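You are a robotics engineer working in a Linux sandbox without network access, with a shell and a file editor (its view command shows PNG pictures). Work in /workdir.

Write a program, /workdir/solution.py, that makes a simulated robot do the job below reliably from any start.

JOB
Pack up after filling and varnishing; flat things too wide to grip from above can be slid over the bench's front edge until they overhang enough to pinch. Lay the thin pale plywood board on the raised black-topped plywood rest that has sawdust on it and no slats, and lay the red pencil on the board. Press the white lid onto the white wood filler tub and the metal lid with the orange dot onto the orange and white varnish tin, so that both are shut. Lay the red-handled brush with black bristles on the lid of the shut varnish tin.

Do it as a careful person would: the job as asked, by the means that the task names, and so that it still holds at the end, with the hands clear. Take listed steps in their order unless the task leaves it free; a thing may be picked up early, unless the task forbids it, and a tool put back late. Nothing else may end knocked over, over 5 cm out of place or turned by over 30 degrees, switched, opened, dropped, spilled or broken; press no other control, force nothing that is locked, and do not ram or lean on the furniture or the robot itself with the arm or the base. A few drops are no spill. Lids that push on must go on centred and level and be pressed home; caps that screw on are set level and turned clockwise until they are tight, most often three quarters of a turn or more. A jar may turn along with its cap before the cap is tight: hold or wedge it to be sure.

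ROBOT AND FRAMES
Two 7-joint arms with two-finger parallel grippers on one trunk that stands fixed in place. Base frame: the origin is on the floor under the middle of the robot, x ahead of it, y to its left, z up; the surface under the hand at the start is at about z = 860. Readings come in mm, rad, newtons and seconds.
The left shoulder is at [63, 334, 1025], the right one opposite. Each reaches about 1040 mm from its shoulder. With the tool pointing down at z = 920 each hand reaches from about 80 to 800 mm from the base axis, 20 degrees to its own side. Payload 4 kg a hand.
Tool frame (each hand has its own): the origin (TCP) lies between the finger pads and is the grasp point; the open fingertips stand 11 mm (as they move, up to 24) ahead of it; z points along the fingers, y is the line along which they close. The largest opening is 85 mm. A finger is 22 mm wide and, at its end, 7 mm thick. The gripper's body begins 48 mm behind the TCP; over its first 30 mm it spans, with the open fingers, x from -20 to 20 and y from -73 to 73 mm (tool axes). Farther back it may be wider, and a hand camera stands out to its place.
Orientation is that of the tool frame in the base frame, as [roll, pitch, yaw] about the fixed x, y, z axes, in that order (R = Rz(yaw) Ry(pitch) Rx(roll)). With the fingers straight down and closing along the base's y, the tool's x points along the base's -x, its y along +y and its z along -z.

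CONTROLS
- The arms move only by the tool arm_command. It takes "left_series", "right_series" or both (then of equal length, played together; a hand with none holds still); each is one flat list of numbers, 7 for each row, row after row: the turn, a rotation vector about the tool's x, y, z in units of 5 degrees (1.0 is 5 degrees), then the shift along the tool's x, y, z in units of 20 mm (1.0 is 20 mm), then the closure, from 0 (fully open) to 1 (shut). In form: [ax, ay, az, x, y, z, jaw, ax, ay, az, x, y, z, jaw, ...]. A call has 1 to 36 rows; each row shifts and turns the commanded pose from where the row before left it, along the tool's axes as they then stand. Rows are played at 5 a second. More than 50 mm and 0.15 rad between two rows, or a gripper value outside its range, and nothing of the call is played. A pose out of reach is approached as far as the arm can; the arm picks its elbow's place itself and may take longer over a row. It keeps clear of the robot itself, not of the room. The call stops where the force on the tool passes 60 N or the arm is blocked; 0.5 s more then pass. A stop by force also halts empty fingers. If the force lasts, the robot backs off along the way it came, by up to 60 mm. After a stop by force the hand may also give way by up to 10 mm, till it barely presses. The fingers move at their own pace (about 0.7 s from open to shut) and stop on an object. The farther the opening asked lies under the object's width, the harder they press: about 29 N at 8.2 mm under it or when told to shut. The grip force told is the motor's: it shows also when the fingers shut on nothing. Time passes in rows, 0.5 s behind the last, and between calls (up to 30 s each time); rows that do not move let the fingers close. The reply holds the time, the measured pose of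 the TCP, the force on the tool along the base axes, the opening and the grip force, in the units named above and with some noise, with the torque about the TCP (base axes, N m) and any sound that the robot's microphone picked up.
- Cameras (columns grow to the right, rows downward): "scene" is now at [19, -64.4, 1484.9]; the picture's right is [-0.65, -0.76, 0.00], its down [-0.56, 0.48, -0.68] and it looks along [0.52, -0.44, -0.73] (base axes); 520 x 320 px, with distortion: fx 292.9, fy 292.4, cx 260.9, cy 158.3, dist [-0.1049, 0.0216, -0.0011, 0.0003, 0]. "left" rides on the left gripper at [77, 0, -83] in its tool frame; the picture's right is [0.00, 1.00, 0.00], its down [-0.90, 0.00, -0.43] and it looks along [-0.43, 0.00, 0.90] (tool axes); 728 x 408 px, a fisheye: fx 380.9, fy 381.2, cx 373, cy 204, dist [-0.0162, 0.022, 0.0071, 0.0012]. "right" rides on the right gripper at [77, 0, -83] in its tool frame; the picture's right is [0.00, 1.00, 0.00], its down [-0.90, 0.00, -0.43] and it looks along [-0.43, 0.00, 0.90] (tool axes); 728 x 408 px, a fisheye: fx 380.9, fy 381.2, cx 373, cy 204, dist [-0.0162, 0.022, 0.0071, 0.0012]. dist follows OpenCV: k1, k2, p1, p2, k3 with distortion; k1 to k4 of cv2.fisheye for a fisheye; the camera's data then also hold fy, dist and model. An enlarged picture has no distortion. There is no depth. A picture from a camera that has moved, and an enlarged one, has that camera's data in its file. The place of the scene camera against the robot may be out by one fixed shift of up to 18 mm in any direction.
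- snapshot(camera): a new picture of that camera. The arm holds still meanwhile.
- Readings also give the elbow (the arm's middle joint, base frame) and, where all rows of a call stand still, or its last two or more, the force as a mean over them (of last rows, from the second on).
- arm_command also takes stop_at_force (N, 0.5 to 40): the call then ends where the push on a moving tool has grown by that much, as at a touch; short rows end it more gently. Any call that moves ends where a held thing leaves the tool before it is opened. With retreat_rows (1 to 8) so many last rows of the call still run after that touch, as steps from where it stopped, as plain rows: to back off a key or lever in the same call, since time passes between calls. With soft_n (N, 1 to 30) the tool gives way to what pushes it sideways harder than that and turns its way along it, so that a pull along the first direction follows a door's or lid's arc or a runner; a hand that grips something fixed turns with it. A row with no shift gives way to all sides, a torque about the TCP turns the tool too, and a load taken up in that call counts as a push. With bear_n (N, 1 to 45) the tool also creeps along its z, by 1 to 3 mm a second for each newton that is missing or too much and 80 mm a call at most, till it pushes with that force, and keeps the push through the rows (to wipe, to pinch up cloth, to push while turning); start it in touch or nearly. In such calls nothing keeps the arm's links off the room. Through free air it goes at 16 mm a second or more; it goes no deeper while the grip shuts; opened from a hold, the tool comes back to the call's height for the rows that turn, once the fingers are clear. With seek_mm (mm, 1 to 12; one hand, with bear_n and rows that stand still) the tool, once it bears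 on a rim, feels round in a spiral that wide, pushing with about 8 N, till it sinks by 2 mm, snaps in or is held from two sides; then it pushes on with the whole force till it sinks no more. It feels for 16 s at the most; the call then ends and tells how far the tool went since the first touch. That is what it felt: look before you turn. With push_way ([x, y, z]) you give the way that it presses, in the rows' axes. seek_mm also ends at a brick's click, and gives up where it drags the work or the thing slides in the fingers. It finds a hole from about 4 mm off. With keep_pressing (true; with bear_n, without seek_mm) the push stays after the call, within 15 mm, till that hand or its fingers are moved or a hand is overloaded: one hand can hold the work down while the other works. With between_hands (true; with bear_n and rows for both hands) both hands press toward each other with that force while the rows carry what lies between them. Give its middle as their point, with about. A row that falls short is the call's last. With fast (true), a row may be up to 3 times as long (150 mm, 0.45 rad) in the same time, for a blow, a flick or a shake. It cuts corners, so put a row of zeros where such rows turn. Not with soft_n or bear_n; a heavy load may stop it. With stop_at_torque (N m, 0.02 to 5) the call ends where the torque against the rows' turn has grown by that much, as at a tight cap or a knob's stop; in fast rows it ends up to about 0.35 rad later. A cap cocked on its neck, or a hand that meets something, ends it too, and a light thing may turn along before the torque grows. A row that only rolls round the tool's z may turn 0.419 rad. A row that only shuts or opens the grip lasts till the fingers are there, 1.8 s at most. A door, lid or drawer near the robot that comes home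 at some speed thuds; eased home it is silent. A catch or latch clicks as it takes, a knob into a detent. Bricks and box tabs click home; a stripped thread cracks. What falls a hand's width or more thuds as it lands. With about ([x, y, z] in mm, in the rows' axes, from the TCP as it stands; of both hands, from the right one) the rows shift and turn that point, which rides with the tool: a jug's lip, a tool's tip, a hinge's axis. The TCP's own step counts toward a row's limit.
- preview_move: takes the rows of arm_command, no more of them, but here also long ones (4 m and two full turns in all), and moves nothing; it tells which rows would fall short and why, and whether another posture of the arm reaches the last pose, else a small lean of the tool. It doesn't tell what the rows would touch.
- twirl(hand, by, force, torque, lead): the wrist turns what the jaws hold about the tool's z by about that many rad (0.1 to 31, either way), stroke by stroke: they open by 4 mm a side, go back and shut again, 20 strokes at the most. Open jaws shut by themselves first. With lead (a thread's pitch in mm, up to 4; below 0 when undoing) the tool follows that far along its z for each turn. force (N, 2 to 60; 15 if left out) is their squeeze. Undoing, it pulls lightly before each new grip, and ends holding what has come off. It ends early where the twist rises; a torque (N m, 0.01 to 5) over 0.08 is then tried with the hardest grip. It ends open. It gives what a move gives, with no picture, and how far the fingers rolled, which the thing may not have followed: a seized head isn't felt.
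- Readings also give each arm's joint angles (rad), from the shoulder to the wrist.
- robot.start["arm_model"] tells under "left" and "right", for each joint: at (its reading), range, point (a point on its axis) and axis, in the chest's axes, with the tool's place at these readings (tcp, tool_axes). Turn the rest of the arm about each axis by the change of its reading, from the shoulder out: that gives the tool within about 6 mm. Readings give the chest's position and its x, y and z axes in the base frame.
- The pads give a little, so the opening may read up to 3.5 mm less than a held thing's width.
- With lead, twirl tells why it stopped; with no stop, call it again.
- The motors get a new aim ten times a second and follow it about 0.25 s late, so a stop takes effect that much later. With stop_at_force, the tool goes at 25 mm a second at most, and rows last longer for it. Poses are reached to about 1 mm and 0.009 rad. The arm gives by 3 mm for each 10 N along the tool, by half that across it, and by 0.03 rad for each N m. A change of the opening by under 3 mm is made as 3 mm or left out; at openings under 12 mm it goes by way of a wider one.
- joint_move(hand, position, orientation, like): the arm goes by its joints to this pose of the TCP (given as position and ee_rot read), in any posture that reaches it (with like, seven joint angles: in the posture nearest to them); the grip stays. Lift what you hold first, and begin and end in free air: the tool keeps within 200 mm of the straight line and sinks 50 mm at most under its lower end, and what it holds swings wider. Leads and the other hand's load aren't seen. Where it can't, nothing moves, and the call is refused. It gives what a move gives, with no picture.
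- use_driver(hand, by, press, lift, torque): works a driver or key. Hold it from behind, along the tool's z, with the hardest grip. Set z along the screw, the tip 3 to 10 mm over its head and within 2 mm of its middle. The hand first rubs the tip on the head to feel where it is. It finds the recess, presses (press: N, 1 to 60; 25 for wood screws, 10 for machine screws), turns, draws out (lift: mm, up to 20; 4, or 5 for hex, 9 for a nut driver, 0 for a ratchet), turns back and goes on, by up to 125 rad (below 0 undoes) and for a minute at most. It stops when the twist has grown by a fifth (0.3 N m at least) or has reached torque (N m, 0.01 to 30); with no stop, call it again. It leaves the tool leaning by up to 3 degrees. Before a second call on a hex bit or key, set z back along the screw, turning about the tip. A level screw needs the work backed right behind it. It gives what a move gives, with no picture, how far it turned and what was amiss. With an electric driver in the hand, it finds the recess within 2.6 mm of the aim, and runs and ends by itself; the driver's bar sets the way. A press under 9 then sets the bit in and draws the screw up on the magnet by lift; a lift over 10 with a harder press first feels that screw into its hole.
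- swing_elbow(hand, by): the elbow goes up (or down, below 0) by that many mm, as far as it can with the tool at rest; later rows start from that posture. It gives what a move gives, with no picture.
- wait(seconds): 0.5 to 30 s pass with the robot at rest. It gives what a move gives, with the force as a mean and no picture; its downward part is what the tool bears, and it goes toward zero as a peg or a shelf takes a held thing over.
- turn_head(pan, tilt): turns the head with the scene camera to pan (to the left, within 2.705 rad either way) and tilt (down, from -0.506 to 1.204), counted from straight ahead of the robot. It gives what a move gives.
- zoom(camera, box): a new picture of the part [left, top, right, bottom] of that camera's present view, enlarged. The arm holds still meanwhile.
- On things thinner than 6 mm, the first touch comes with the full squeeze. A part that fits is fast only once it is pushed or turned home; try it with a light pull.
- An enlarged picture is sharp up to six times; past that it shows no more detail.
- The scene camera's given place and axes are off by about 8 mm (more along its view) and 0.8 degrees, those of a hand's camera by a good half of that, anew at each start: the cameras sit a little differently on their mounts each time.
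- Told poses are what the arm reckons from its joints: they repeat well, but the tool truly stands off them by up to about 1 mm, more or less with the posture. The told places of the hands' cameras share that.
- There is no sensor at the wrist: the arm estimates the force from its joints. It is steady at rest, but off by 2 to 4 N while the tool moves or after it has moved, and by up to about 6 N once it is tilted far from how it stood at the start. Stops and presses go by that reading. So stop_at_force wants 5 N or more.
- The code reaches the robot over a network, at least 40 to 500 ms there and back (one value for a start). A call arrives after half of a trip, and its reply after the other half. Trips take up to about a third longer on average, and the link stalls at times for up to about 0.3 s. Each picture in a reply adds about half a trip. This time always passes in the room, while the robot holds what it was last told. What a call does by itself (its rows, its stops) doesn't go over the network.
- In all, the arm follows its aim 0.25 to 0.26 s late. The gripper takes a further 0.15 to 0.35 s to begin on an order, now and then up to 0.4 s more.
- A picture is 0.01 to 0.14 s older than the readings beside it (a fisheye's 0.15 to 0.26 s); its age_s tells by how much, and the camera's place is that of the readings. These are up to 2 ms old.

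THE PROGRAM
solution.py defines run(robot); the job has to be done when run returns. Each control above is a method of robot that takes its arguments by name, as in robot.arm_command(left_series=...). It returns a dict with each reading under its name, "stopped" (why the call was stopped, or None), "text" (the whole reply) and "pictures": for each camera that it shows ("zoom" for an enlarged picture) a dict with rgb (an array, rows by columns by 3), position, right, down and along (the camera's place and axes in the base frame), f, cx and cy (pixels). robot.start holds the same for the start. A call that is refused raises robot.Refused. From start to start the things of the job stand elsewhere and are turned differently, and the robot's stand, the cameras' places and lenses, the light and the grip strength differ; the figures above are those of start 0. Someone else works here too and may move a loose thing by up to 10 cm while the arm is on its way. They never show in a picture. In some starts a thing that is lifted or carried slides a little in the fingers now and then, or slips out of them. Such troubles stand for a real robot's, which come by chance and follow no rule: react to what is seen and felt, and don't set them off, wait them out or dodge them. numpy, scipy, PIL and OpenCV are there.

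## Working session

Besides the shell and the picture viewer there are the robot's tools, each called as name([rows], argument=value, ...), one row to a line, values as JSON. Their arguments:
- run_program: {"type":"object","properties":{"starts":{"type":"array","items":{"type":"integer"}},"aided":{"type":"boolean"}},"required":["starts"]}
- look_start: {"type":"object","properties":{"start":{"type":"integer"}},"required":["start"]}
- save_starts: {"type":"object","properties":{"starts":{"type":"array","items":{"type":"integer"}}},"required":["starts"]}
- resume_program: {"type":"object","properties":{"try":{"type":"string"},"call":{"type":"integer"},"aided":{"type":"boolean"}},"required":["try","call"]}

Start 0 reads:
clock: 0.0
left_position: [459.6, -5.7, 1182.8]
left_ee_rot: [3.141, 0.0, -3.142]
left_contact_force: [0.0, 0.0, 0.0]
left_moment: [0.0, 0.0, 0.0]
left_gripper_width: 85.3
left_grasp_force: 0.0
left_joint angles: [0.665, 0.579, -0.089, 0.618, 0.052, 1.946, 2.421]
left_elbow: [244.1, 192.1, 1377.0]
right_position: [318.5, -440.1, 1216.4]
right_ee_rot: [-3.141, 0.0, -3.142]
right_contact_force: [0.0, 0.0, 0.0]
right_moment: [0.0, 0.0, 0.0]
right_gripper_width: 85.3
right_grasp_force: 0.1
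right_joint angles: [-0.421, -0.054, -0.012, 1.365, 0.0, 1.833, -2.733]
right_elbow: [37.1, -325.8, 1445.3]
chest position: [0.0, -0.1, 1025.0]
chest axes: [[1.0, 0.0, 0.0], [0.0, 1.0, 0.0], [0.0, 0.0, 1.0]]
head pan, tilt: [-0.709, 0.824]
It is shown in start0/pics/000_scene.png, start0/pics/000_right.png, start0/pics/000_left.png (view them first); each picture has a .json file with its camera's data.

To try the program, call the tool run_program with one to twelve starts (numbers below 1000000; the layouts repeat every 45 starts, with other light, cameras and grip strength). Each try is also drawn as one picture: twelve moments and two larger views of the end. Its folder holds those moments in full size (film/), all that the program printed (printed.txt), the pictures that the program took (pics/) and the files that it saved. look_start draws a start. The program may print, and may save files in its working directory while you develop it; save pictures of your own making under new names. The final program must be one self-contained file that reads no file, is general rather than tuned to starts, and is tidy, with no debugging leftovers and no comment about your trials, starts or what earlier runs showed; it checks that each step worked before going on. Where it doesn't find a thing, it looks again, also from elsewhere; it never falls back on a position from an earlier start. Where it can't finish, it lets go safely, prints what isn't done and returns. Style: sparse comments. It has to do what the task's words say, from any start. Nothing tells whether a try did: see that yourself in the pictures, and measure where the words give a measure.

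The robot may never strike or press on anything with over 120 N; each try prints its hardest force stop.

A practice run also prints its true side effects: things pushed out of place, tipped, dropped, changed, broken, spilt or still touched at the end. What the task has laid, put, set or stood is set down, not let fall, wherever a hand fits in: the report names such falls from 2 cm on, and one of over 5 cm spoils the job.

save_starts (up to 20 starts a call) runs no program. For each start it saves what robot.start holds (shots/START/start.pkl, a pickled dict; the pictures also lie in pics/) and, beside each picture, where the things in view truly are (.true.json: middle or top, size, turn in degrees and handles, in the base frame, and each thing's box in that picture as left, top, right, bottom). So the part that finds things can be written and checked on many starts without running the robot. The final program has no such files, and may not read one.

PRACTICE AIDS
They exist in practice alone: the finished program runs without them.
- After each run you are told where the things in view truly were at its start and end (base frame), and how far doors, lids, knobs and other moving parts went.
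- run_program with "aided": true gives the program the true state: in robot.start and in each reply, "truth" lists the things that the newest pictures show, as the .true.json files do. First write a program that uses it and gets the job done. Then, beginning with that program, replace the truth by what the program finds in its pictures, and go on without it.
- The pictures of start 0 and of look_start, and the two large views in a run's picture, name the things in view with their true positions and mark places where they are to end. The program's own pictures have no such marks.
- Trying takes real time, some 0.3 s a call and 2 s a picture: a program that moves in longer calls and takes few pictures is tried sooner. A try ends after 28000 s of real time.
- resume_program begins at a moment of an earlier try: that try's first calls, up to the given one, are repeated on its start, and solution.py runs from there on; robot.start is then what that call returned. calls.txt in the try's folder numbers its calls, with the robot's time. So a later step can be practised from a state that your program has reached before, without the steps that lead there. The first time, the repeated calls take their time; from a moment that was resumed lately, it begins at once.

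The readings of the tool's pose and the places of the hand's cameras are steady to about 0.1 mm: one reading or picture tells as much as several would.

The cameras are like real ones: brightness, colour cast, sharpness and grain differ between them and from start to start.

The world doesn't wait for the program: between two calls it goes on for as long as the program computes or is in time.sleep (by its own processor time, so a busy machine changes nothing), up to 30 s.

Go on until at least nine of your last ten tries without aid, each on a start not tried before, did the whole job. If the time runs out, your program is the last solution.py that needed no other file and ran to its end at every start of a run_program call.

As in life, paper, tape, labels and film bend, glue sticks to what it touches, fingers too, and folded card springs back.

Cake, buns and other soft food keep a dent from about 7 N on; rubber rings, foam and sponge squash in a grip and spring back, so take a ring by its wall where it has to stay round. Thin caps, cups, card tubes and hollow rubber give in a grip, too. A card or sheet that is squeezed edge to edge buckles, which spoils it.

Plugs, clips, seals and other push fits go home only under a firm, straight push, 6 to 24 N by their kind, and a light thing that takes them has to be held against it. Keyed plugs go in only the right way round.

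```bash
cd /workdir; ls -laR . | head -50; cat start0/pics/*.json; python3 -c "import cv2,scipy,numpy;print(cv2.__version__,scipy.__version__,numpy.__version__)"; nproc; free -g
```

```text
.:
total 16
drwxr-xr-x  4 agent agent 4096 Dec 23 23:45 .
drwxr-xr-x 22 root  root  4096 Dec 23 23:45 ..
drwxr-xr-x  2 agent agent 4096 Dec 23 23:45 pics
drwxr-xr-x  3 agent agent 4096 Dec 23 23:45 start0

./pics:
total 8
drwxr-xr-x 2 agent agent 4096 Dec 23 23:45 .
drwxr-xr-x 4 agent agent 4096 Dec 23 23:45 ..

./start0:
total 12
drwxr-xr-x 3 agent agent 4096 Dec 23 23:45 .
drwxr-xr-x 4 agent agent 4096 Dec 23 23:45 ..
drwxr-xr-x 2 agent agent 4096 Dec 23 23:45 pics

./start0/pics:
total 1128
drwxr-xr-x 2 agent agent   4096 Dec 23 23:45 .
drwxr-xr-x 3 agent agent   4096 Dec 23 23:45 ..
-rw-r--r-- 1 agent agent    267 Jan  1  1970 000_left.json
-rw-r--r-- 1 agent agent 381391 Jan  1  1970 000_left.png
-rw-r--r-- 1 agent agent    269 Jan  1  1970 000_right.json
-rw-r--r-- 1 agent agent 459591 Jan  1  1970 000_right.png
-rw-r--r-- 1 agent agent    273 Jan  1  1970 000_scene.json
-rw-r--r-- 1 agent agent 285113 Jan  1  1970 000_scene.png
{"position": [383.1, -5.1, 1265.2], "right": [-0.0002, 1.0, 0.0008], "down": [0.9026, -0.0002, 0.4304], "along": [0.4304, 0.0008, -0.9026], "f": 380.9, "cx": 373.0, "cy": 204.0, "fy": 381.2, "dist": [-0.0162, 0.022, 0.0071, 0.0012], "model": "fisheye", "age_s": 0.22}{"position": [241.1, -440.3, 1298.9], "right": [-0.0013, 1.0, 0.0012], "down": [0.9029, 0.0006, 0.4298], "along": [0.4298, 0.0016, -0.9029], "f": 380.9, "cx": 373.0, "cy": 204.0, "fy": 381.2, "dist": [-0.0162, 0.022, 0.0071, 0.0012], "model": "fisheye", "age_s": 0.199}{"position": [19.0, -64.4, 1484.9], "right": [-0.6511, -0.759, 0.0], "down": [-0.557, 0.4778, -0.6793], "along": [0.5156, -0.4423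, -0.7339], "f": 292.9, "cx": 260.9, "cy": 158.3, "fy": 292.4, "dist": [-0.1049, 0.0216, -0.0011, 0.0003, 0], "model": "radial", "age_s": 0.022}4.12.0 1.16.1 2.3.5
2
               total        used        free      shared  buff/cache   available
Mem:               3           0           3           0           0           3
Swap:              0           0           0
```

View /workdir/start0/pics/000_scene.png

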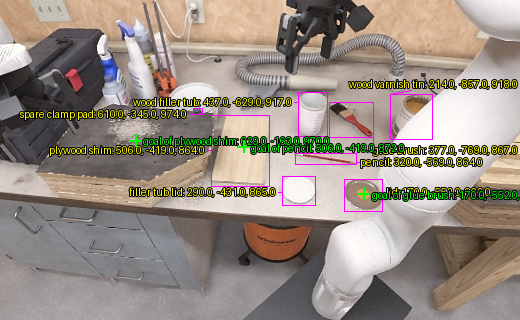

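View /workdir/start0/pics/000_right.png

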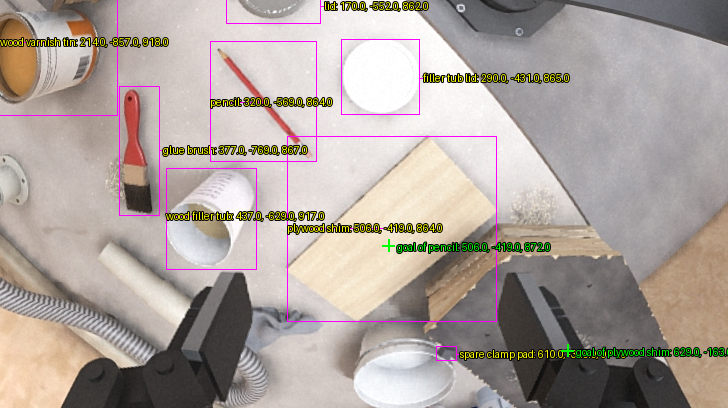

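View /workdir/start0/pics/000_left.png

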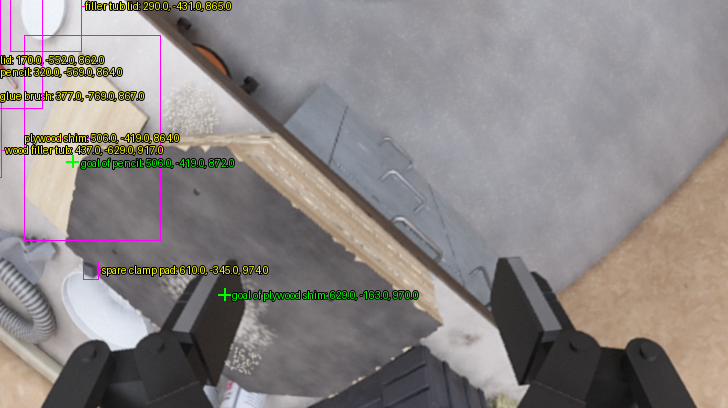

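save_starts(starts=[0,1,2,3,4,5,6,7,8,9,10,11,12,13,14,15,16,17,18,19])

```text
shots/0: start.pkl, pics/000_scene.true.json, pics/000_right.true.json, pics/000_left.true.json
shots/1: start.pkl, pics/000_scene.true.json, pics/000_right.true.json, pics/000_left.true.json
shots/2: start.pkl, pics/000_scene.true.json, pics/000_right.true.json, pics/000_left.true.json
shots/3: start.pkl, pics/000_scene.true.json, pics/000_right.true.json, pics/000_left.true.json
shots/4: start.pkl, pics/000_scene.true.json, pics/000_right.true.json, pics/000_left.true.json
shots/5: start.pkl, pics/000_scene.true.json, pics/000_right.true.json, pics/000_left.true.json
shots/6: start.pkl, pics/000_scene.true.json, pics/000_right.true.json, pics/000_left.true.json
shots/7: start.pkl, pics/000_scene.true.json, pics/000_right.true.json, pics/000_left.true.json
shots/8: start.pkl, pics/000_scene.true.json, pics/000_right.true.json, pics/000_left.true.json
shots/9: start.pkl, pics/000_scene.true.json, pics/000_right.true.json, pics/000_left.true.json
shots/10: start.pkl, pics/000_scene.true.json, pics/000_right.true.json, pics/000_left.true.json
shots/11: start.pkl, pics/000_scene.true.json, pics/000_right.true.json, pics/000_left.true.json
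shots/12: start.pkl, pics/000_scene.true.json, pics/000_right.true.json, pics/000_left.true.json
shots/13: start.pkl, pics/000_scene.true.json, pics/000_right.true.json, pics/000_left.true.json
shots/14: start.pkl, pics/000_scene.true.json, pics/000_right.true.json, pics/000_left.true.json
shots/15: start.pkl, pics/000_scene.true.json, pics/000_right.true.json, pics/000_left.true.json
shots/16: start.pkl, pics/000_scene.true.json, pics/000_right.true.json, pics/000_left.true.json
shots/17: start.pkl, pics/000_scene.true.json, pics/000_right.true.json, pics/000_left.true.json
shots/18: start.pkl, pics/000_scene.true.json, pics/000_right.true.json, pics/000_left.true.json
shots/19: start.pkl, pics/000_scene.true.json, pics/000_right.true.json, pics/000_left.true.json
```

look_start(start=1)

```text
clock: 0.0
left_position: [372.0, 55.2, 1161.1]
left_ee_rot: [3.141, 0.0, 3.141]
left_contact_force: [0.0, 0.0, 0.0]
left_moment: [0.0, 0.0, 0.0]
left_gripper_width: 85.1
left_grasp_force: 0.1
left_joint angles: [0.737, 0.248, 0.026, 1.203, -0.007, 1.691, 2.429]
left_elbow: [140.0, 263.7, 1433.0]
right_position: [363.7, -281.0, 1177.6]
right_ee_rot: [3.142, 0.0, -3.142]
right_contact_force: [0.0, 0.0, 0.0]
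right_moment: [0.0, 0.0, 0.0]
right_gripper_width: 85.1
right_grasp_force: 0.1
right_joint angles: [1.904, -0.365, 1.236, 1.475, 0.353, 1.778, 2.527]
right_elbow: [115.9, -463.1, 1420.0]
chest position: [-0.1, -0.1, 1024.7]
chest axes: [[1.0, -0.0002, 0.0], [0.0002, 1.0, 0.0], [0.0, 0.0, 1.0]]
head pan, tilt: [0.094, 0.838]
pictures: runs/002_start1/pics/000_scene.png, runs/002_start1/pics/000_right.png, runs/002_start1/pics/000_left.png
```

save_starts(starts=[20,21,22,23,24,25,26,27,28,29,30,31,32,33,34,35,36,37,38,39])

```text
shots/20: start.pkl, pics/000_scene.true.json, pics/000_right.true.json, pics/000_left.true.json
shots/21: start.pkl, pics/000_scene.true.json, pics/000_right.true.json, pics/000_left.true.json
shots/22: start.pkl, pics/000_scene.true.json, pics/000_right.true.json, pics/000_left.true.json
shots/23: start.pkl, pics/000_scene.true.json, pics/000_right.true.json, pics/000_left.true.json
shots/24: start.pkl, pics/000_scene.true.json, pics/000_right.true.json, pics/000_left.true.json
shots/25: start.pkl, pics/000_scene.true.json, pics/000_right.true.json, pics/000_left.true.json
shots/26: start.pkl, pics/000_scene.true.json, pics/000_right.true.json, pics/000_left.true.json
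shots/27: start.pkl, pics/000_scene.true.json, pics/000_right.true.json, pics/000_left.true.json
shots/28: start.pkl, pics/000_scene.true.json, pics/000_right.true.json, pics/000_left.true.json
shots/29: start.pkl, pics/000_scene.true.json, pics/000_right.true.json, pics/000_left.true.json
shots/30: start.pkl, pics/000_scene.true.json, pics/000_right.true.json, pics/000_left.true.json
shots/31: start.pkl, pics/000_scene.true.json, pics/000_right.true.json, pics/000_left.true.json
shots/32: start.pkl, pics/000_scene.true.json, pics/000_right.true.json, pics/000_left.true.json
shots/33: start.pkl, pics/000_scene.true.json, pics/000_right.true.json, pics/000_left.true.json
shots/34: start.pkl, pics/000_scene.true.json, pics/000_right.true.json, pics/000_left.true.json
shots/35: start.pkl, pics/000_scene.true.json, pics/000_right.true.json, pics/000_left.true.json
shots/36: start.pkl, pics/000_scene.true.json, pics/000_right.true.json, pics/000_left.true.json
shots/37: start.pkl, pics/000_scene.true.json, pics/000_right.true.json, pics/000_left.true.json
shots/38: start.pkl, pics/000_scene.true.json, pics/000_right.true.json, pics/000_left.true.json
shots/39: start.pkl, pics/000_scene.true.json, pics/000_right.true.json, pics/000_left.true.json
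```

save_starts(starts=[40,41,42,43,44])

```text
shots/40: start.pkl, pics/000_scene.true.json, pics/000_right.true.json, pics/000_left.true.json
shots/41: start.pkl, pics/000_scene.true.json, pics/000_right.true.json, pics/000_left.true.json
shots/42: start.pkl, pics/000_scene.true.json, pics/000_right.true.json, pics/000_left.true.json
shots/43: start.pkl, pics/000_scene.true.json, pics/000_right.true.json, pics/000_left.true.json
shots/44: start.pkl, pics/000_scene.true.json, pics/000_right.true.json, pics/000_left.true.json
```

```bash
cd /workdir; cat shots/0/pics/000_scene.true.json; echo; echo; cat shots/1/pics/000_scene.true.json; echo; python3 -c "
import pickle
s=pickle.load(open('shots/0/start.pkl','rb'))
for k,v in s.items():
    if k=='pictures':
        for c,p in v.items():
            print(c,{a:(b.shape if hasattr(b,'shape') and b.size>10 else b) for a,b in p.items()})
    else: print(k,repr(v))
"
```

```text
{"time_s": 0.0, "things": [{"name": "plywood shim", "centre": [506.0, -419.0, 864.0], "size": [140.0, 270.0, 9.0], "yaw": -135.0, "tilt": 0, "foot_top_z": [860.0, 869.0], "box": [211, 115, 269, 186]}, {"name": "left plywood rest", "top": [629.0, -163.0, 970.0], "size": [260.0, 200.0], "yaw": -135.0}, {"name": "wood filler tub", "centre": [437.0, -629.0, 917.0], "size": [80.0, 80.0, 113.0], "yaw": 42.0, "tilt": 0, "foot_top_z": [860.0, 973.0], "box": [298, 92, 327, 136]}, {"name": "wood varnish tin", "centre": [214.0, -857.0, 918.0], "size": [106.0, 106.0, 117.0], "yaw": 24.0, "tilt": 0, "foot_top_z": [860.0, 977.0], "box": [390, 94, 432, 139]}, {"name": "glue brush", "centre": [377.0, -769.0, 867.0], "size": [176.0, 41.0, 13.0], "yaw": -9.0, "tilt": 0, "foot_top_z": [860.0, 873.0], "handles": [[326.0, -760.0, 866.0]], "box": [329, 102, 373, 137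]}, {"name": "lid", "centre": [170.0, -552.0, 862.0], "size": [105.0, 105.0, 4.0], "yaw": -135.0, "tilt": 0, "foot_top_z": [860.0, 863.0], "box": [344, 179, 382, 211]}, {"name": "pencil", "centre": [320.0, -569.0, 864.0], "size": [172.0, 8.0, 8.0], "yaw": -142.0, "tilt": 0, "foot_top_z": [860.0, 868.0], "box": [295, 153, 356, 164]}, {"name": "filler tub lid", "centre": [290.0, -431.0, 865.0], "size": [88.0, 88.0, 10.0], "yaw": -135.0, "tilt": 0, "foot_top_z": [860.0, 869.0], "box": [282, 176, 315, 205]}, {"name": "spare clamp pad", "centre": [610.0, -345.0, 974.0], "size": [22.0, 16.0, 8.0], "yaw": -110.0, "tilt": 0, "foot_top_z": [970.0, 977.0], "box": [193, 108, 202, 114]}]}

{"time_s": 0.0, "things": [{"name": "plywood shim", "centre": [604.0, 62.0, 864.0], "size": [140.0, 270.0, 9.0], "yaw": -90.0, "tilt": 0, "foot_top_z": [860.0, 869.0], "box": [233, 126, 290, 201]}, {"name": "left plywood rest", "top": [510.0, 330.0, 970.0], "size": [260.0, 200.0], "yaw": -90.0}, {"name": "wood filler tub", "centre": [773.0, -165.0, 917.0], "size": [80.0, 80.0, 113.0], "yaw": 113.0, "tilt": 0, "foot_top_z": [860.0, 973.0], "box": [329, 91, 361, 134]}, {"name": "wood varnish tin", "centre": [720.0, -290.0, 918.0], "size": [106.0, 106.0, 117.0], "yaw": -90.0, "tilt": 0, "foot_top_z": [860.0, 977.0], "box": [363, 100, 412, 154]}, {"name": "glue brush", "centre": [720.0, -407.0, 867.0], "size": [176.0, 41.0, 13.0], "yaw": -13.0, "tilt": 0, "foot_top_z": [860.0, 873.0], "handles": [[670.0, -395.0, 866.0]], "box": [411, 123, 425, 164]}, {"name": "lid", "centre": [460.0, -270.0, 862.0], "size": [105.0, 105.0, 4.0], "yaw": -90.0, "tilt": 0, "foot_top_z": [860.0, 863.0], "box": [371, 195, 411, 229]}, {"name": "pencil", "centre": [624.0, -118.0, 864.0], "size": [172.0, 8.0, 8.0], "yaw": 80.0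, "tilt": 0, "foot_top_z": [860.0, 868.0], "box": [298, 152, 358, 166]}, {"name": "spare clamp pad", "centre": [625.0, 187.0, 974.0], "size": [22.0, 16.0, 8.0], "yaw": -65.0, "tilt": 0, "foot_top_z": [970.0, 977.0]}, {"name": "filler tub lid", "centre": [460.0, -100.0, 865.0], "size": [88.0, 88.0, 10.0], "yaw": -90.0, "tilt": 0, "foot_top_z": [860.0, 869.0], "box": [307, 191, 341, 222]}, {"name": "sanded pine slat", "centre": [463.0, -652.0, 1000.0], "size": [300.0, 38.0, 20.0], "yaw": -90.0, "tilt": 0, "foot_top_z": [990.0, 1010.0], "box": [507, 174, 533, 195]}, {"name": "sanded pine slat", "centre": [434.0, -652.0, 980.0], "size": [300.0, 38.0, 20.0], "yaw": -90.0, "tilt": 0, "foot_top_z": [970.0, 990.0], "box": [506, 190, 533, 212]}, {"name": "rough cut pine slat", "centre": [493.0, -658.0, 1020.0], "size": [300.0, 38.0, 20.0], "yaw": -90.0, "tilt": 0, "foot_top_z": [1010.0, 1030.0], "box": [508, 159, 533, 178]}, {"name": "sanded pine slat", "centre": [475.0, -656.0, 980.0], "size": [300.0, 38.0, 20.0], "yaw": -90.0, "tilt": 0, "foot_top_z": [970.0, 990.0], "box": [501, 176, 513, 194]}, {"name": "rough cut pine slat", "centre": [534.0, -654.0, 1020.0], "size": [300.0, 38.0, 20.0], "yaw": -90.0, "tilt": 0, "foot_top_z": [1010.0, 1030.0], "box": [499, 145, 533, 161]}, {"name": "sanded pine slat", "centre": [505.0, -661.0, 1000.0], "size": [300.0, 38.0, 20.0], "yaw": -90.0, "tilt": 0, "foot_top_z": [990.0, 1010.0], "box": [502, 163, 514, 177]}, {"name": "sanded pine slat", "centre": [517.0, -652.0, 980.0], "size": [300.0, 38.0, 20.0], "yaw": -90.0, "tilt": 0, "foot_top_z": [970.0, 990.0], "box": [492, 162, 508, 180]}]}
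stopped None
text 'clock: 0.0\nleft_position: [459.6, -5.7, 1182.8]\nleft_ee_rot: [3.141, 0.0, -3.142]\nleft_contact_force: [0.0, 0.0, 0.0]\nleft_moment: [0.0, 0.0, 0.0]\nleft_gripper_width: 85.3\nleft_grasp_force: 0.0\nleft_joint angles: [0.665, 0.579, -0.089, 0.618, 0.052, 1.946, 2.421]\nleft_elbow: [244.1, 192.1, 1377.0]\nright_position: [318.5, -440.1, 1216.4]\nright_ee_rot: [-3.141, 0.0, -3.142]\nright_contact_force: [0.0, 0.0, 0.0]\nright_moment: [0.0, 0.0, 0.0]\nright_gripper_width: 85.3\nright_grasp_force: 0.1\nright_joint angles: [-0.421, -0.054, -0.012, 1.365, 0.0, 1.833, -2.733]\nright_elbow: [37.1, -325.8, 1445.3]\nchest position: [0.0, -0.1, 1025.0]\nchest axes: [[1.0, 0.0, 0.0], [0.0, 1.0, 0.0], [0.0, 0.0, 1.0]]\nhead pan, tilt: [-0.709, 0.824]'
clock 0.0
left_position [459.6, -5.7, 1182.8]
left_ee_rot [3.141, 0.0, -3.142]
left_contact_force [0.0, 0.0, 0.0]
left_moment [0.0, 0.0, 0.0]
left_gripper_width 85.3
left_grasp_force 0.0
left_joint angles [0.665, 0.579, -0.089, 0.618, 0.052, 1.946, 2.421]
left_elbow [244.1, 192.1, 1377.0]
right_position [318.5, -440.1, 1216.4]
right_ee_rot [-3.141, 0.0, -3.142]
right_contact_force [0.0, 0.0, 0.0]
right_moment [0.0, 0.0, 0.0]
right_gripper_width 85.3
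right_grasp_force 0.1
right_joint angles [-0.421, -0.054, -0.012, 1.365, 0.0, 1.833, -2.733]
right_elbow [37.1, -325.8, 1445.3]
chest position [0.0, -0.1, 1025.0]
chest axes [[1.0, 0.0, 0.0], [0.0, 1.0, 0.0], [0.0, 0.0, 1.0]]
head pan, tilt [-0.709, 0.824]
scene {'position': array([  19. ,  -64.4, 1484.9]), 'right': array([-0.6511, -0.759 ,  0.    ]), 'down': array([-0.557 ,  0.4778, -0.6793]), 'along': array([ 0.5156, -0.4423, -0.7339]), 'f': 292.9, 'cx': 260.9, 'cy': 158.3, 'fy': 292.4, 'dist': array([-0.1049,  0.0216, -0.0011,  0.0003,  0.    ]), 'model': 'radial', 'age_s': 0.022, 'rgb': (320, 520, 3)}
right {'position': array([ 241.1, -440.3, 1298.9]), 'right': array([-0.0013,  1.    ,  0.0012]), 'down': array([9.029e-01, 6.000e-04, 4.298e-01]), 'along': array([ 0.4298,  0.0016, -0.9029]), 'f': 380.9, 'cx': 373.0, 'cy': 204.0, 'fy': 381.2, 'dist': array([-0.0162,  0.022 ,  0.0071,  0.0012]), 'model': 'fisheye', 'age_s': 0.199, 'rgb': (408, 728, 3)}
left {'position': array([ 383.1,   -5.1, 1265.2]), 'right': array([-2.e-04,  1.e+00,  8.e-04]), 'down': array([ 9.026e-01, -2.000e-04,  4.304e-01]), 'along': array([ 4.304e-01,  8.000e-04, -9.026e-01]), 'f': 380.9, 'cx': 373.0, 'cy': 204.0, 'fy': 381.2, 'dist': array([-0.0162,  0.022 ,  0.0071,  0.0012]), 'model': 'fisheye', 'age_s': 0.22, 'rgb': (408, 728, 3)}
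arm_model {'left': {'at': [0.6648, 0.57997, -0.08919, 0.61732, 0.05201, 1.94587, 2.4213], 'range': [[-3.05433, 3.05433], [-2.19911, 2.19911], [-3.05433, 3.05433], [0.03491, 2.53073], [-3.05433, 3.05433], [-2.04204, 2.04204], [-3.05433, 3.05433]], 'point': [[60.0, 330.0, -128.4], [63.3, 334.2, 0.0], [158.0, 268.1, 176.0], [244.5, 192.3, 352.3], [386.0, 59.7, 428.9], [460.0, -5.5, 467.6], [459.7, -5.6, 300.2]], 'axis': [[0.0, 0.0, -1.0], [0.6169, 0.7871, 0.0], [0.4314, -0.3381, 0.8364], [0.6731, 0.738, -0.0488], [0.6995, -0.6138, 0.3661], [0.6597, 0.7516, -0.0004], [-0.0005, -0.0001, -1.0]], 'slides': [False, False, False, False, False, False, False], 'tcp': [459.7, -5.6, 158.1], 'tool_axes': [[-1.0, 0.0, 0.0005], [0.0, 1.0, -0.0001], [-0.0005, -0.0001, -1.0]]}, 'right': {'at': [-0.42045, -0.05358, -0.01204, 1.36415, -0.0007, 1.8319, -2.73231], 'range': [[-3.05433, 3.05433], [-2.19911, 2.19911], [-3.05433, 3.05433], [0.03491, 2.53073], [-3.05433, 3.05433], [-2.04204, 2.04204], [-3.05433, 3.05433]], 'point': [[60.0, -330.0, -128.4], [57.8, -334.9, 0.0], [44.9, -336.1, 210.1], [37.1, -325.7, 420.2], [224.5, -399.8, 473.8], [318.5, -440.3, 501.0], [318.5, -440.1, 333.6]], 'axis': [[0.0, 0.0, 1.0], [0.4082, 0.9129, 0.0], [0.0489, -0.0219, -0.9986], [0.3973, 0.9177, -0.0006], [-0.8869, 0.3838, -0.2573], [0.3971, 0.9178, 0.0], [0.0008, -0.0003, 1.0]], 'slides': [False, False, False, False, False, False, False], 'tcp': [318.4, -440.0, 191.5], 'tool_axes': [[-1.0, -0.0008, 0.0008], [-0.0008, 1.0, 0.0003], [-0.0008, 0.0003, -1.0]]}}
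```

```bash
cd /workdir; mkdir -p dev; cat > dev/layouts.py <<'E'
import json,pickle,numpy as np,glob
names=['plywood shim','left plywood rest','wood filler tub','wood varnish tin','glue brush','lid','pencil','filler tub lid','spare clamp pad']
other=set()
for s in range(45):
    T={}
    for c in ['scene','left','right']:
        for t in json.load(open(f'shots/{s}/pics/000_{c}.true.json'))['things']:
            T[t['name']]=t
            if t['name'] not in names: other.add(t['name'])
    st=pickle.load(open(f'shots/{s}/start.pkl','rb'))
    yaw=T['left plywood rest']['yaw'] if 'left plywood rest' in T else T['lid']['yaw']
    a=np.radians(yaw)
    u=np.array([np.cos(a),np.sin(a)]); v=np.array([-np.sin(a),np.cos(a)])
    o=np.array(T['left plywood rest']['top'][:2]) if 'left plywood rest' in T else None
    line=f'{s:2d} yaw{yaw+90:5.0f} robot({-o@u:5.0f},{-o@v:5.0f}) '
    for n in names:
        if n in T and n!='left plywood rest':
            p=np.array(T[n]['centre'][:2])-o
            line+=f"{n.split()[-1][:4]}({p@u:4.0f},{p@v:4.0f},{(T[n]['yaw']-yaw+180)%360-180:4.0f}) "
        elif n!='left plywood rest': line+=n.split()[-1][:4]+'(      --      ) '
    print(line, st['head pan, tilt'])
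print(other)
E
python3 dev/layouts.py
```

```text
 0 yaw  -45 robot(  330, -560) shim( 268,  94,   0) tub( 465, 194, 177) tin( 784, 197, 159) brus( 607, 250, 126) lid( 600, -49,   0) penc( 506,  69,  -7) lid( 429, -50,   0) pad( 142, 115,  25)  [-0.709, 0.824]
 1 yaw    0 robot(  330, -510) shim( 268,  94,   0) tub( 495, 263,-157) tin( 620, 210,   0) brus( 737, 210,  77) lid( 600, -50,   0) penc( 448, 114, 170) lid( 430, -50,   0) pad( 143, 115,  25)  [0.094, 0.838]
 2 yaw    0 robot(  280, -460) shim( 268,  94,   0) tub( 458, 214,-119) tin( 731, 265, -79) brus( 588, 251,-103) lid( 600, -50,   0) penc( 543,  90,   0) lid(      --      ) pad( 143, 115,  25)  [0.045, 0.965]
 3 yaw    0 robot(  380, -460) shim( 268,  94,   0) tub( 467, 250,  38) tin( 627, 308, -73) brus( 682,  84, 171) lid( 600, -50,   0) penc( 470,  82,-123) lid( 430, -50,   0) pad( 143, 115,  25)  [0.195, 0.77]
 4 yaw    0 robot(  330, -510) shim( 268,  94,   0) tub( 467, 123, -51) tin( 741, 232, 175) brus( 648,  85,  -6) lid( 600, -50,   0) penc( 526, -53, -98) lid( 430, -50,   0) pad( 142, 115,  25)  [-0.009, 0.86]
 5 yaw   45 robot(  330, -510) shim( 268,  94,   0) tub( 429, 190,-133) tin( 577, 252,  37) brus( 724,  71,  90) lid( 600, -50,   0) penc( 441,  80,   0) lid( 430, -49,   0) pad( 142, 115,  25)  [0.911, 0.803]
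 6 yaw    0 robot(  330, -560) shim( 268,  94,   0) tub( 436, 171, -15) tin( 716, 249,-148) brus( 665, 106,  -3) lid( 600, -50,   0) penc( 440,  80,   0) lid( 430, -50,   0) pad( 143, 115,  25)  [0.075, 0.86]
 7 yaw    0 robot(  330, -460) shim( 268,  94,   0) tub( 458, 249,   2) tin( 724, 296, -51) brus( 540, 244,  86) lid( 600, -50,   0) penc( 496, 120, 170) lid( 430, -50,   0) pad( 142, 115,  25)  [0.105, 0.941]
 8 yaw    0 robot(  280, -510) shim( 268,  94,   0) tub( 520, 215, -57) tin( 833, 231,  -7) brus( 636, 264,  75) lid( 600, -50,   0) penc( 427,  78,-141) lid( 430, -50,   0) pad( 143, 115,  25)  [0.009, 0.918]
 9 yaw    0 robot(  380, -560) shim( 268,  94,   0) tub( 437, 156, 163) tin( 754, 304, -75) brus( 648, 134,  56) lid( 600, -50,   0) penc( 440,  80,   0) lid( 430, -50,   0) pad(      --      )  [0.042, 0.745]
10 yaw    0 robot(  380, -510) shim( 268,  94,   0) tub( 438, 253, -12) tin( 711, 235,   0) brus( 665,  78, 146) lid( 600, -50,   0) penc( 523, -67, -86) lid( 430, -50,   0) pad(      --      )  [0.141, 0.911]
11 yaw    0 robot(  330, -460) shim( 268,  94,   0) tub( 531, 184,  72) tin( 777, 208,   8) brus( 714, -69,  97) lid( 600, -50,   0) penc( 416, 226, -91) lid( 430, -50,   0) pad( 143, 115,  25)  [-0.01, 0.935]
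12 yaw    0 robot(  280, -460) shim( 268,  94,   0) tub( 490, 267,-169) tin( 664, 216,-132) brus( 630,  80,   0) lid( 600, -50,   0) penc( 496, 107, -97) lid( 430, -50,   0) pad( 143, 115,  25)  [-0.016, 0.824]
13 yaw    0 robot(  330, -510) shim( 268,  94,   0) tub( 447, 236, 179) tin( 819, 218,  85) brus( 666, 114,-176) lid( 600, -50,   0) penc( 531,  35,-166) lid( 430, -50,   0) pad( 142, 115,  25)  [0.072, 0.721]
14 yaw    0 robot(  380, -460) shim( 268,  94,   0) tub( 547, 189, -68) tin( 749, 207, -93) brus( 653,  63, 174) lid( 600, -50,   0) penc( 460,  53,   3) lid(      --      ) pad(      --      )  [0.133, 0.747]
15 yaw    0 robot(  330, -460) shim( 282, 101,   6) tub( 499, 231, 106) tin( 731, 204,-174) brus( 719,  14,  75) lid( 600, -50,   0) penc( 475, 102,-138) lid( 430, -50,   0) pad( 143, 115,  25)  [0.117, 0.763]
16 yaw    0 robot(  380, -560) shim( 268,  94,   0) tub( 492, 176,-101) tin( 625, 151, 103) brus( 813, 220, 155) lid( 600, -50,   0) penc( 464,  53,  21) lid( 430, -50,   0) pad(      --      )  [0.131, 0.855]
17 yaw    0 robot(  380, -560) shim( 268,  94,   0) tub( 428, 117, -40) tin( 831, 286,  89) brus( 706,  36, 101) lid( 600, -50,   0) penc( 535, 152,  89) lid(      --      ) pad(      --      )  [0.188, 0.742]
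18 yaw    0 robot(  330, -560) shim( 268,  94,   0) tub( 395, 160, 175) tin( 665, 320, -55) brus( 536, 265, -96) lid( 600, -50,   0) penc( 440,  80,   0) lid( 430, -50,   0) pad(      --      )  [0.227, 0.728]
19 yaw    0 robot(  330, -560) shim( 268,  94,   0) tub( 410, 172,  96) tin( 690, 162, 168) brus( 560, 304,   5) lid( 600, -50,   0) penc( 489,  28,-175) lid( 430, -50,   0) pad(      --      )  [0.178, 0.845]
20 yaw    0 robot(  280, -510) shim( 268,  94,   0) tub( 481, 233, -49) tin( 832, 281,-157) brus( 669, 122,-104) lid( 600, -50,   0) penc( 518,  94,-138) lid(      --      ) pad(      --      )  [0.021, 0.756]
21 yaw    0 robot(  330, -460) shim( 268,  94,   0) tub( 453, 238, -98) tin( 588, 242,-129) brus( 630,  80,   0) lid( 600, -50,   0) penc( 537,  14,-179) lid( 430, -50,   0) pad( 143, 115,  25)  [0.229, 0.785]
22 yaw    0 robot(  430, -410) shim( 268,  94,   0) tub( 459, 232,-137) tin( 754, 286,  75) brus( 766, 147, 177) lid( 600, -50,   0) penc( 587,  55, -35) lid( 430, -50,   0) pad( 143, 115,  25)  [0.155, 0.867]
23 yaw    0 robot(  380, -560) shim( 268,  94,   0) tub( 521, 223,  -8) tin( 697, 309,-102) brus( 718,  30, -81) lid( 600, -50,   0) penc( 509, 134,  -3) lid( 430, -50,   0) pad(      --      )  [-0.038, 0.644]
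24 yaw    0 robot(  380, -460) shim( 268,  94,   0) tub( 442, 235,  15) tin( 646, 228, 139) brus( 514,  28, -93) lid( 600, -50,   0) penc( 409,  90,  56) lid( 430, -50,   0) pad( 142, 115,  25)  [0.216, 0.93]
25 yaw    0 robot(  380, -460) shim( 268,  94,   0) tub( 447, 171,  13) tin( 773, 191,  81) brus( 606,  41, 171) lid( 600, -50,   0) penc( 359, 150, -90) lid( 430, -50,   0) pad( 142, 115,  25)  [0.148, 1.016]
26 yaw    0 robot(  330, -510) shim( 268,  94,   0) tub( 449, 190,-148) tin( 645, 288, -57) brus( 665, 101,-180) lid( 600, -50,   0) penc( 445,  56, 171) lid( 430, -50,   0) pad( 142, 115,  25)  [0.026, 0.703]
27 yaw    0 robot(  330, -460) shim( 268,  94,   0) tub( 444, 149, 178) tin( 547, 278,   7) brus( 676, 106,   0) lid( 600, -50,   0) penc( 440,  80,   0) lid( 430, -50,   0) pad( 142, 115,  25)  [0.136, 0.923]
28 yaw    0 robot(  330, -460) shim( 268,  94,   0) tub( 474, 213,-141) tin( 798, 268, -45) brus( 630,  80,   0) lid( 600, -50,   0) penc( 440,  80,   0) lid( 430, -50,   0) pad( 143, 115,  25)  [0.051, 0.984]
29 yaw    0 robot(  380, -460) shim( 268,  94,   0) tub( 492, 214, -36) tin( 665, 233,-130) brus( 630,  80,   0) lid( 600, -50,   0) penc( 440,  56,-170) lid( 430, -50,   0) pad( 143, 115,  25)  [0.274, 0.979]
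30 yaw    0 robot(  280, -460) shim( 268,  94,   0) tub( 448, 175,-138) tin( 704, 294, 114) brus( 599, 253,  90) lid( 600, -50,   0) penc( 440,  80,   0) lid( 430, -50,   0) pad( 143, 115,  25)  [-0.054, 0.953]
31 yaw    0 robot(  280, -460) shim( 268,  94,   0) tub( 568, 206, -36) tin( 704, 250,-163) brus( 674,  77,-160) lid( 600, -50,   0) penc( 431,  63, 153) lid( 430, -50,   0) pad( 143, 115,  25)  [0.136, 0.81]
32 yaw    0 robot(  330, -510) shim( 268,  94,   0) tub( 411, 155,-175) tin( 658, 238,-115) brus( 631,  63, -20) lid( 600, -50,   0) penc( 502, 133, -85) lid( 430, -50,   0) pad(      --      )  [0.182, 0.764]
33 yaw    0 robot(  330, -560) shim( 268,  94,   0) tub( 450, 165, 176) tin( 703, 243, 126) brus( 704,  12,-102) lid( 600, -50,   0) penc( 499,  19,  90) lid(      --      ) pad(      --      )  [0.03, 0.784]
34 yaw    0 robot(  280, -510) shim( 268,  94,   0) tub( 499, 157, 175) tin( 652, 276, -15) brus( 796, 227,-110) lid( 600, -50,   0) penc( 597,  40,-170) lid( 430, -50,   0) pad( 143, 115,  25)  [-0.065, 0.744]
35 yaw    0 robot(  330, -460) shim( 268,  94,   0) tub( 513, 184, 109) tin( 823, 283, 121) brus( 653, 104,-128) lid( 600, -50,   0) penc( 415, 110, -98) lid( 430, -50,   0) pad( 143, 115,  25)  [0.093, 0.712]
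36 yaw    0 robot(  380, -510) shim( 268,  94,   0) tub( 424, 172, 158) tin( 691, 206, 143) brus( 724, -46, -86) lid( 600, -50,   0) penc( 509, 166,  98) lid( 430, -50,   0) pad(      --      )  [0.12, 0.962]
37 yaw    0 robot(  330, -510) shim( 268,  94,   0) tub( 439, 264,-109) tin( 578, 280, -66) brus( 679,  30,  87) lid( 600, -50,   0) penc( 383,-126,-180) lid( 430, -50,   0) pad( 143, 115,  25)  [0.188, 0.923]
38 yaw    0 robot(  280, -560) shim( 268,  94,   0) tub( 445, 269, -18) tin( 575, 191,  78) brus( 713, 171, -89) lid( 600, -50,   0) penc( 371, 145, -85) lid( 430, -50,   0) pad(      --      )  [-0.105, 0.887]
39 yaw    0 robot(  280, -560) shim( 268,  94,   0) tub( 439, 155, 109) tin( 725, 294, 153) brus( 565, 209,-105) lid( 600, -50,   0) penc( 578,  22, 177) lid( 430, -50,   0) pad( 143, 115,  25)  [-0.052, 0.892]
40 yaw    0 robot(  330, -560) shim( 268,  94,   0) tub( 441, 183, -94) tin( 708, 315, 135) brus( 680, 158,  31) lid( 600, -50,   0) penc( 440,  80,   0) lid( 430, -50,   0) pad(      --      )  [-0.007, 0.935]
41 yaw    0 robot(  280, -460) shim( 268,  94,   0) tub( 499, 204, -67) tin( 715, 285, -33) brus( 639, 100, 178) lid( 600, -50,   0) penc( 474,  24,-177) lid( 430, -50,   0) pad( 143, 115,  25)  [0.023, 0.92]
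42 yaw    0 robot(  330, -460) shim( 268,  94,   0) tub( 487, 175,  48) tin( 702,  90, -95) brus( 778, 202,   4) lid( 600, -50,   0) penc( 481,  55, -22) lid( 430, -50,   0) pad( 143, 115,  25)  [-0.007, 0.85]
43 yaw    0 robot(  380, -460) shim( 268,  94,   0) tub( 407, 188,  86) tin( 733, 303,-163) brus( 647,  88, 164) lid( 600, -50,   0) penc( 485,  97,  86) lid( 430, -50,   0) pad( 142, 115,  25)  [0.154, 0.82]
44 yaw  -45 robot(  380, -510) shim( 268,  94,   0) tub( 528, 183,-163) tin( 763, 187,  -1) brus( 631,  64, 167) lid( 600, -49,   0) penc( 402, 238, -84) lid( 430, -49,   0) pad( 142, 115,  25)  [-0.597, 0.929]
{'toolbox latch', 'alcohol bottle cap', 'toolbox handle', 'black toolbox', 'grey shop rag', 'blue spray bottle trigger', 'toolbox lid', 'white pail', 'sanded pine slat', 'rubbing alcohol bottle', 'blue spray bottle', 'rough cut pine slat', 'hand brush'}
```

```bash
cd /workdir; python3 -c "
import cv2,numpy as np
ims=[cv2.imread(f'shots/{s}/pics/000_scene.png') for s in range(12)]
cv2.imwrite('pics/m0.png',np.vstack([np.hstack(ims[i*3:i*3+3]) for i in range(4)]))
"
```

```text
(no output)
```

View /workdir/pics/m0.png

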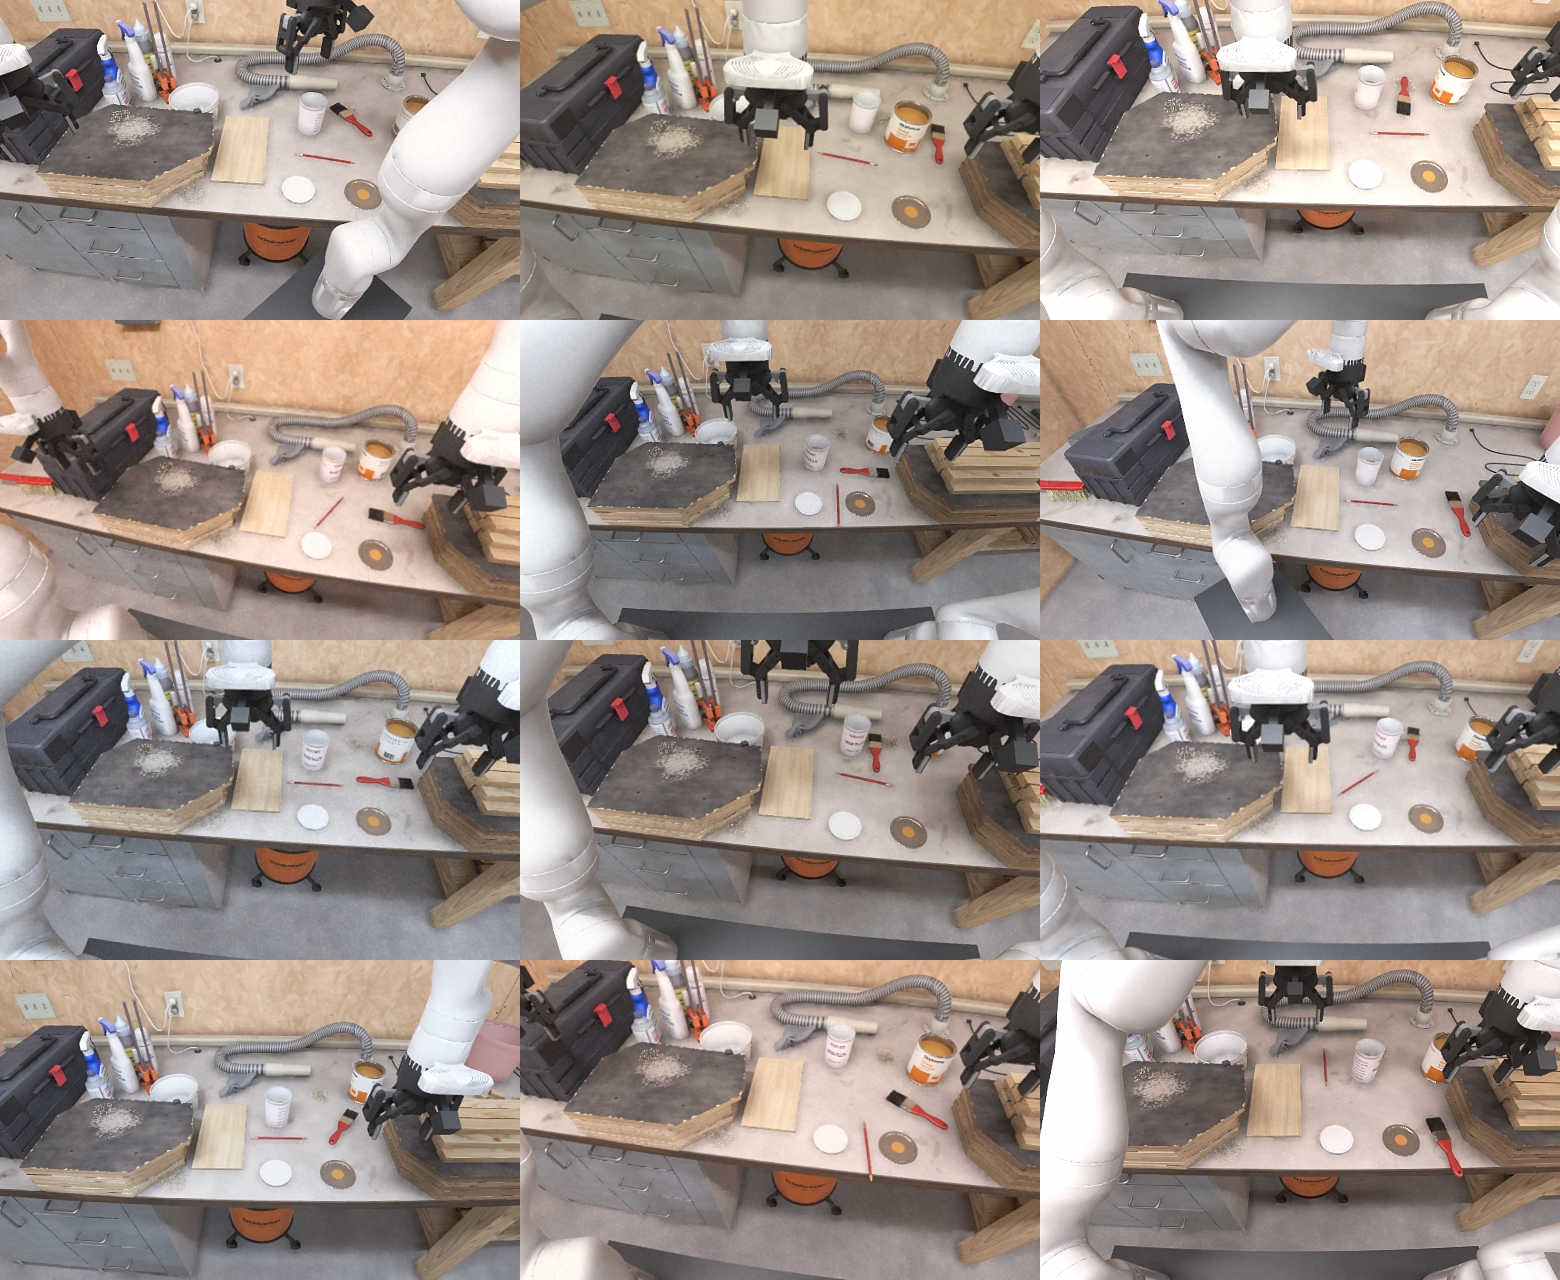

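```bash
cd /workdir; cat > solution.py <<'E'
import numpy as np, os, time
from scipy.spatial.transform import Rotation as Rot

def pose(r, h):
    return np.array(r[h+'_position'], float), Rot.from_euler('xyz', r[h+'_ee_rot']).as_matrix()

def rows(p, R, p1, R1, jaw, step=40, turn=0.13):
    rv = Rot.from_matrix(R.T@R1).as_rotvec()
    n = max(1, int(np.ceil(max(np.linalg.norm(p1-p)/step, np.linalg.norm(rv)/turn))))
    out = []
    for i in range(n):
        Ri = R@Rot.from_rotvec(rv*i/n).as_matrix()
        out += list(np.degrees(rv/n)/5)+list(Ri.T@(p1-p)/n/20)+[jaw]
    return [float(x) for x in out]

def run(robot):
    r = robot.start
    T = {t['name']: t for t in r['truth']}
    print(T.keys())
    D = np.diag([-1., 1, -1])
    def go(h, p1, R1=D, jaw=0):
        nonlocal r
        p, R = pose(r, h)
        s = rows(p, R, np.array(p1, float), R1, jaw)
        pv = robot.preview_move(**{h+'_series': s})
        print('PREVIEW', {k: v for k, v in pv.items() if k != 'pictures'})
        t = time.time()
        r = robot.arm_command(**{h+'_series': s})
        print(time.time()-t, p1, r['text'], r['pictures'].keys(), r.keys())
    go('right', [480, -185, 1000])
    z = robot.zoom(camera='right', box=[0, 0, 364, 204]); print({k: v for k, v in z['pictures']['zoom'].items() if k != 'rgb'}, z['pictures']['zoom']['rgb'].shape, z['text'])
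    s = robot.snapshot(camera='right'); print(s['text'], s.keys())
    go('right', [400, -270, 930]); robot.snapshot(camera='right')
    go('right', [400, -100, 930]); robot.snapshot(camera='right')
    go('right', [500, -200, 1060])
    go('right', [640, -220, 1040]); robot.snapshot(camera='right')
    go('right', [720, -220, 1040]); robot.snapshot(camera='right')
    Rz = Rot.from_euler('z', 0.6).as_matrix()@Rot.from_euler('y', -0.6).as_matrix()
    go('right', [500, -320, 1100], Rz@D); robot.snapshot(camera='right')
    print(Rot.from_matrix(Rz@D).as_euler('xyz'))
    r = robot.turn_head(pan=0, tilt=1.2); print(r['text'], r['pictures'].keys())
    r = robot.turn_head(pan=-1.2, tilt=1.2)
    r = robot.turn_head(pan=-2.6, tilt=1.2)
    r = robot.turn_head(pan=-0.6, tilt=0.8)
E
```

```text
(no output)
```

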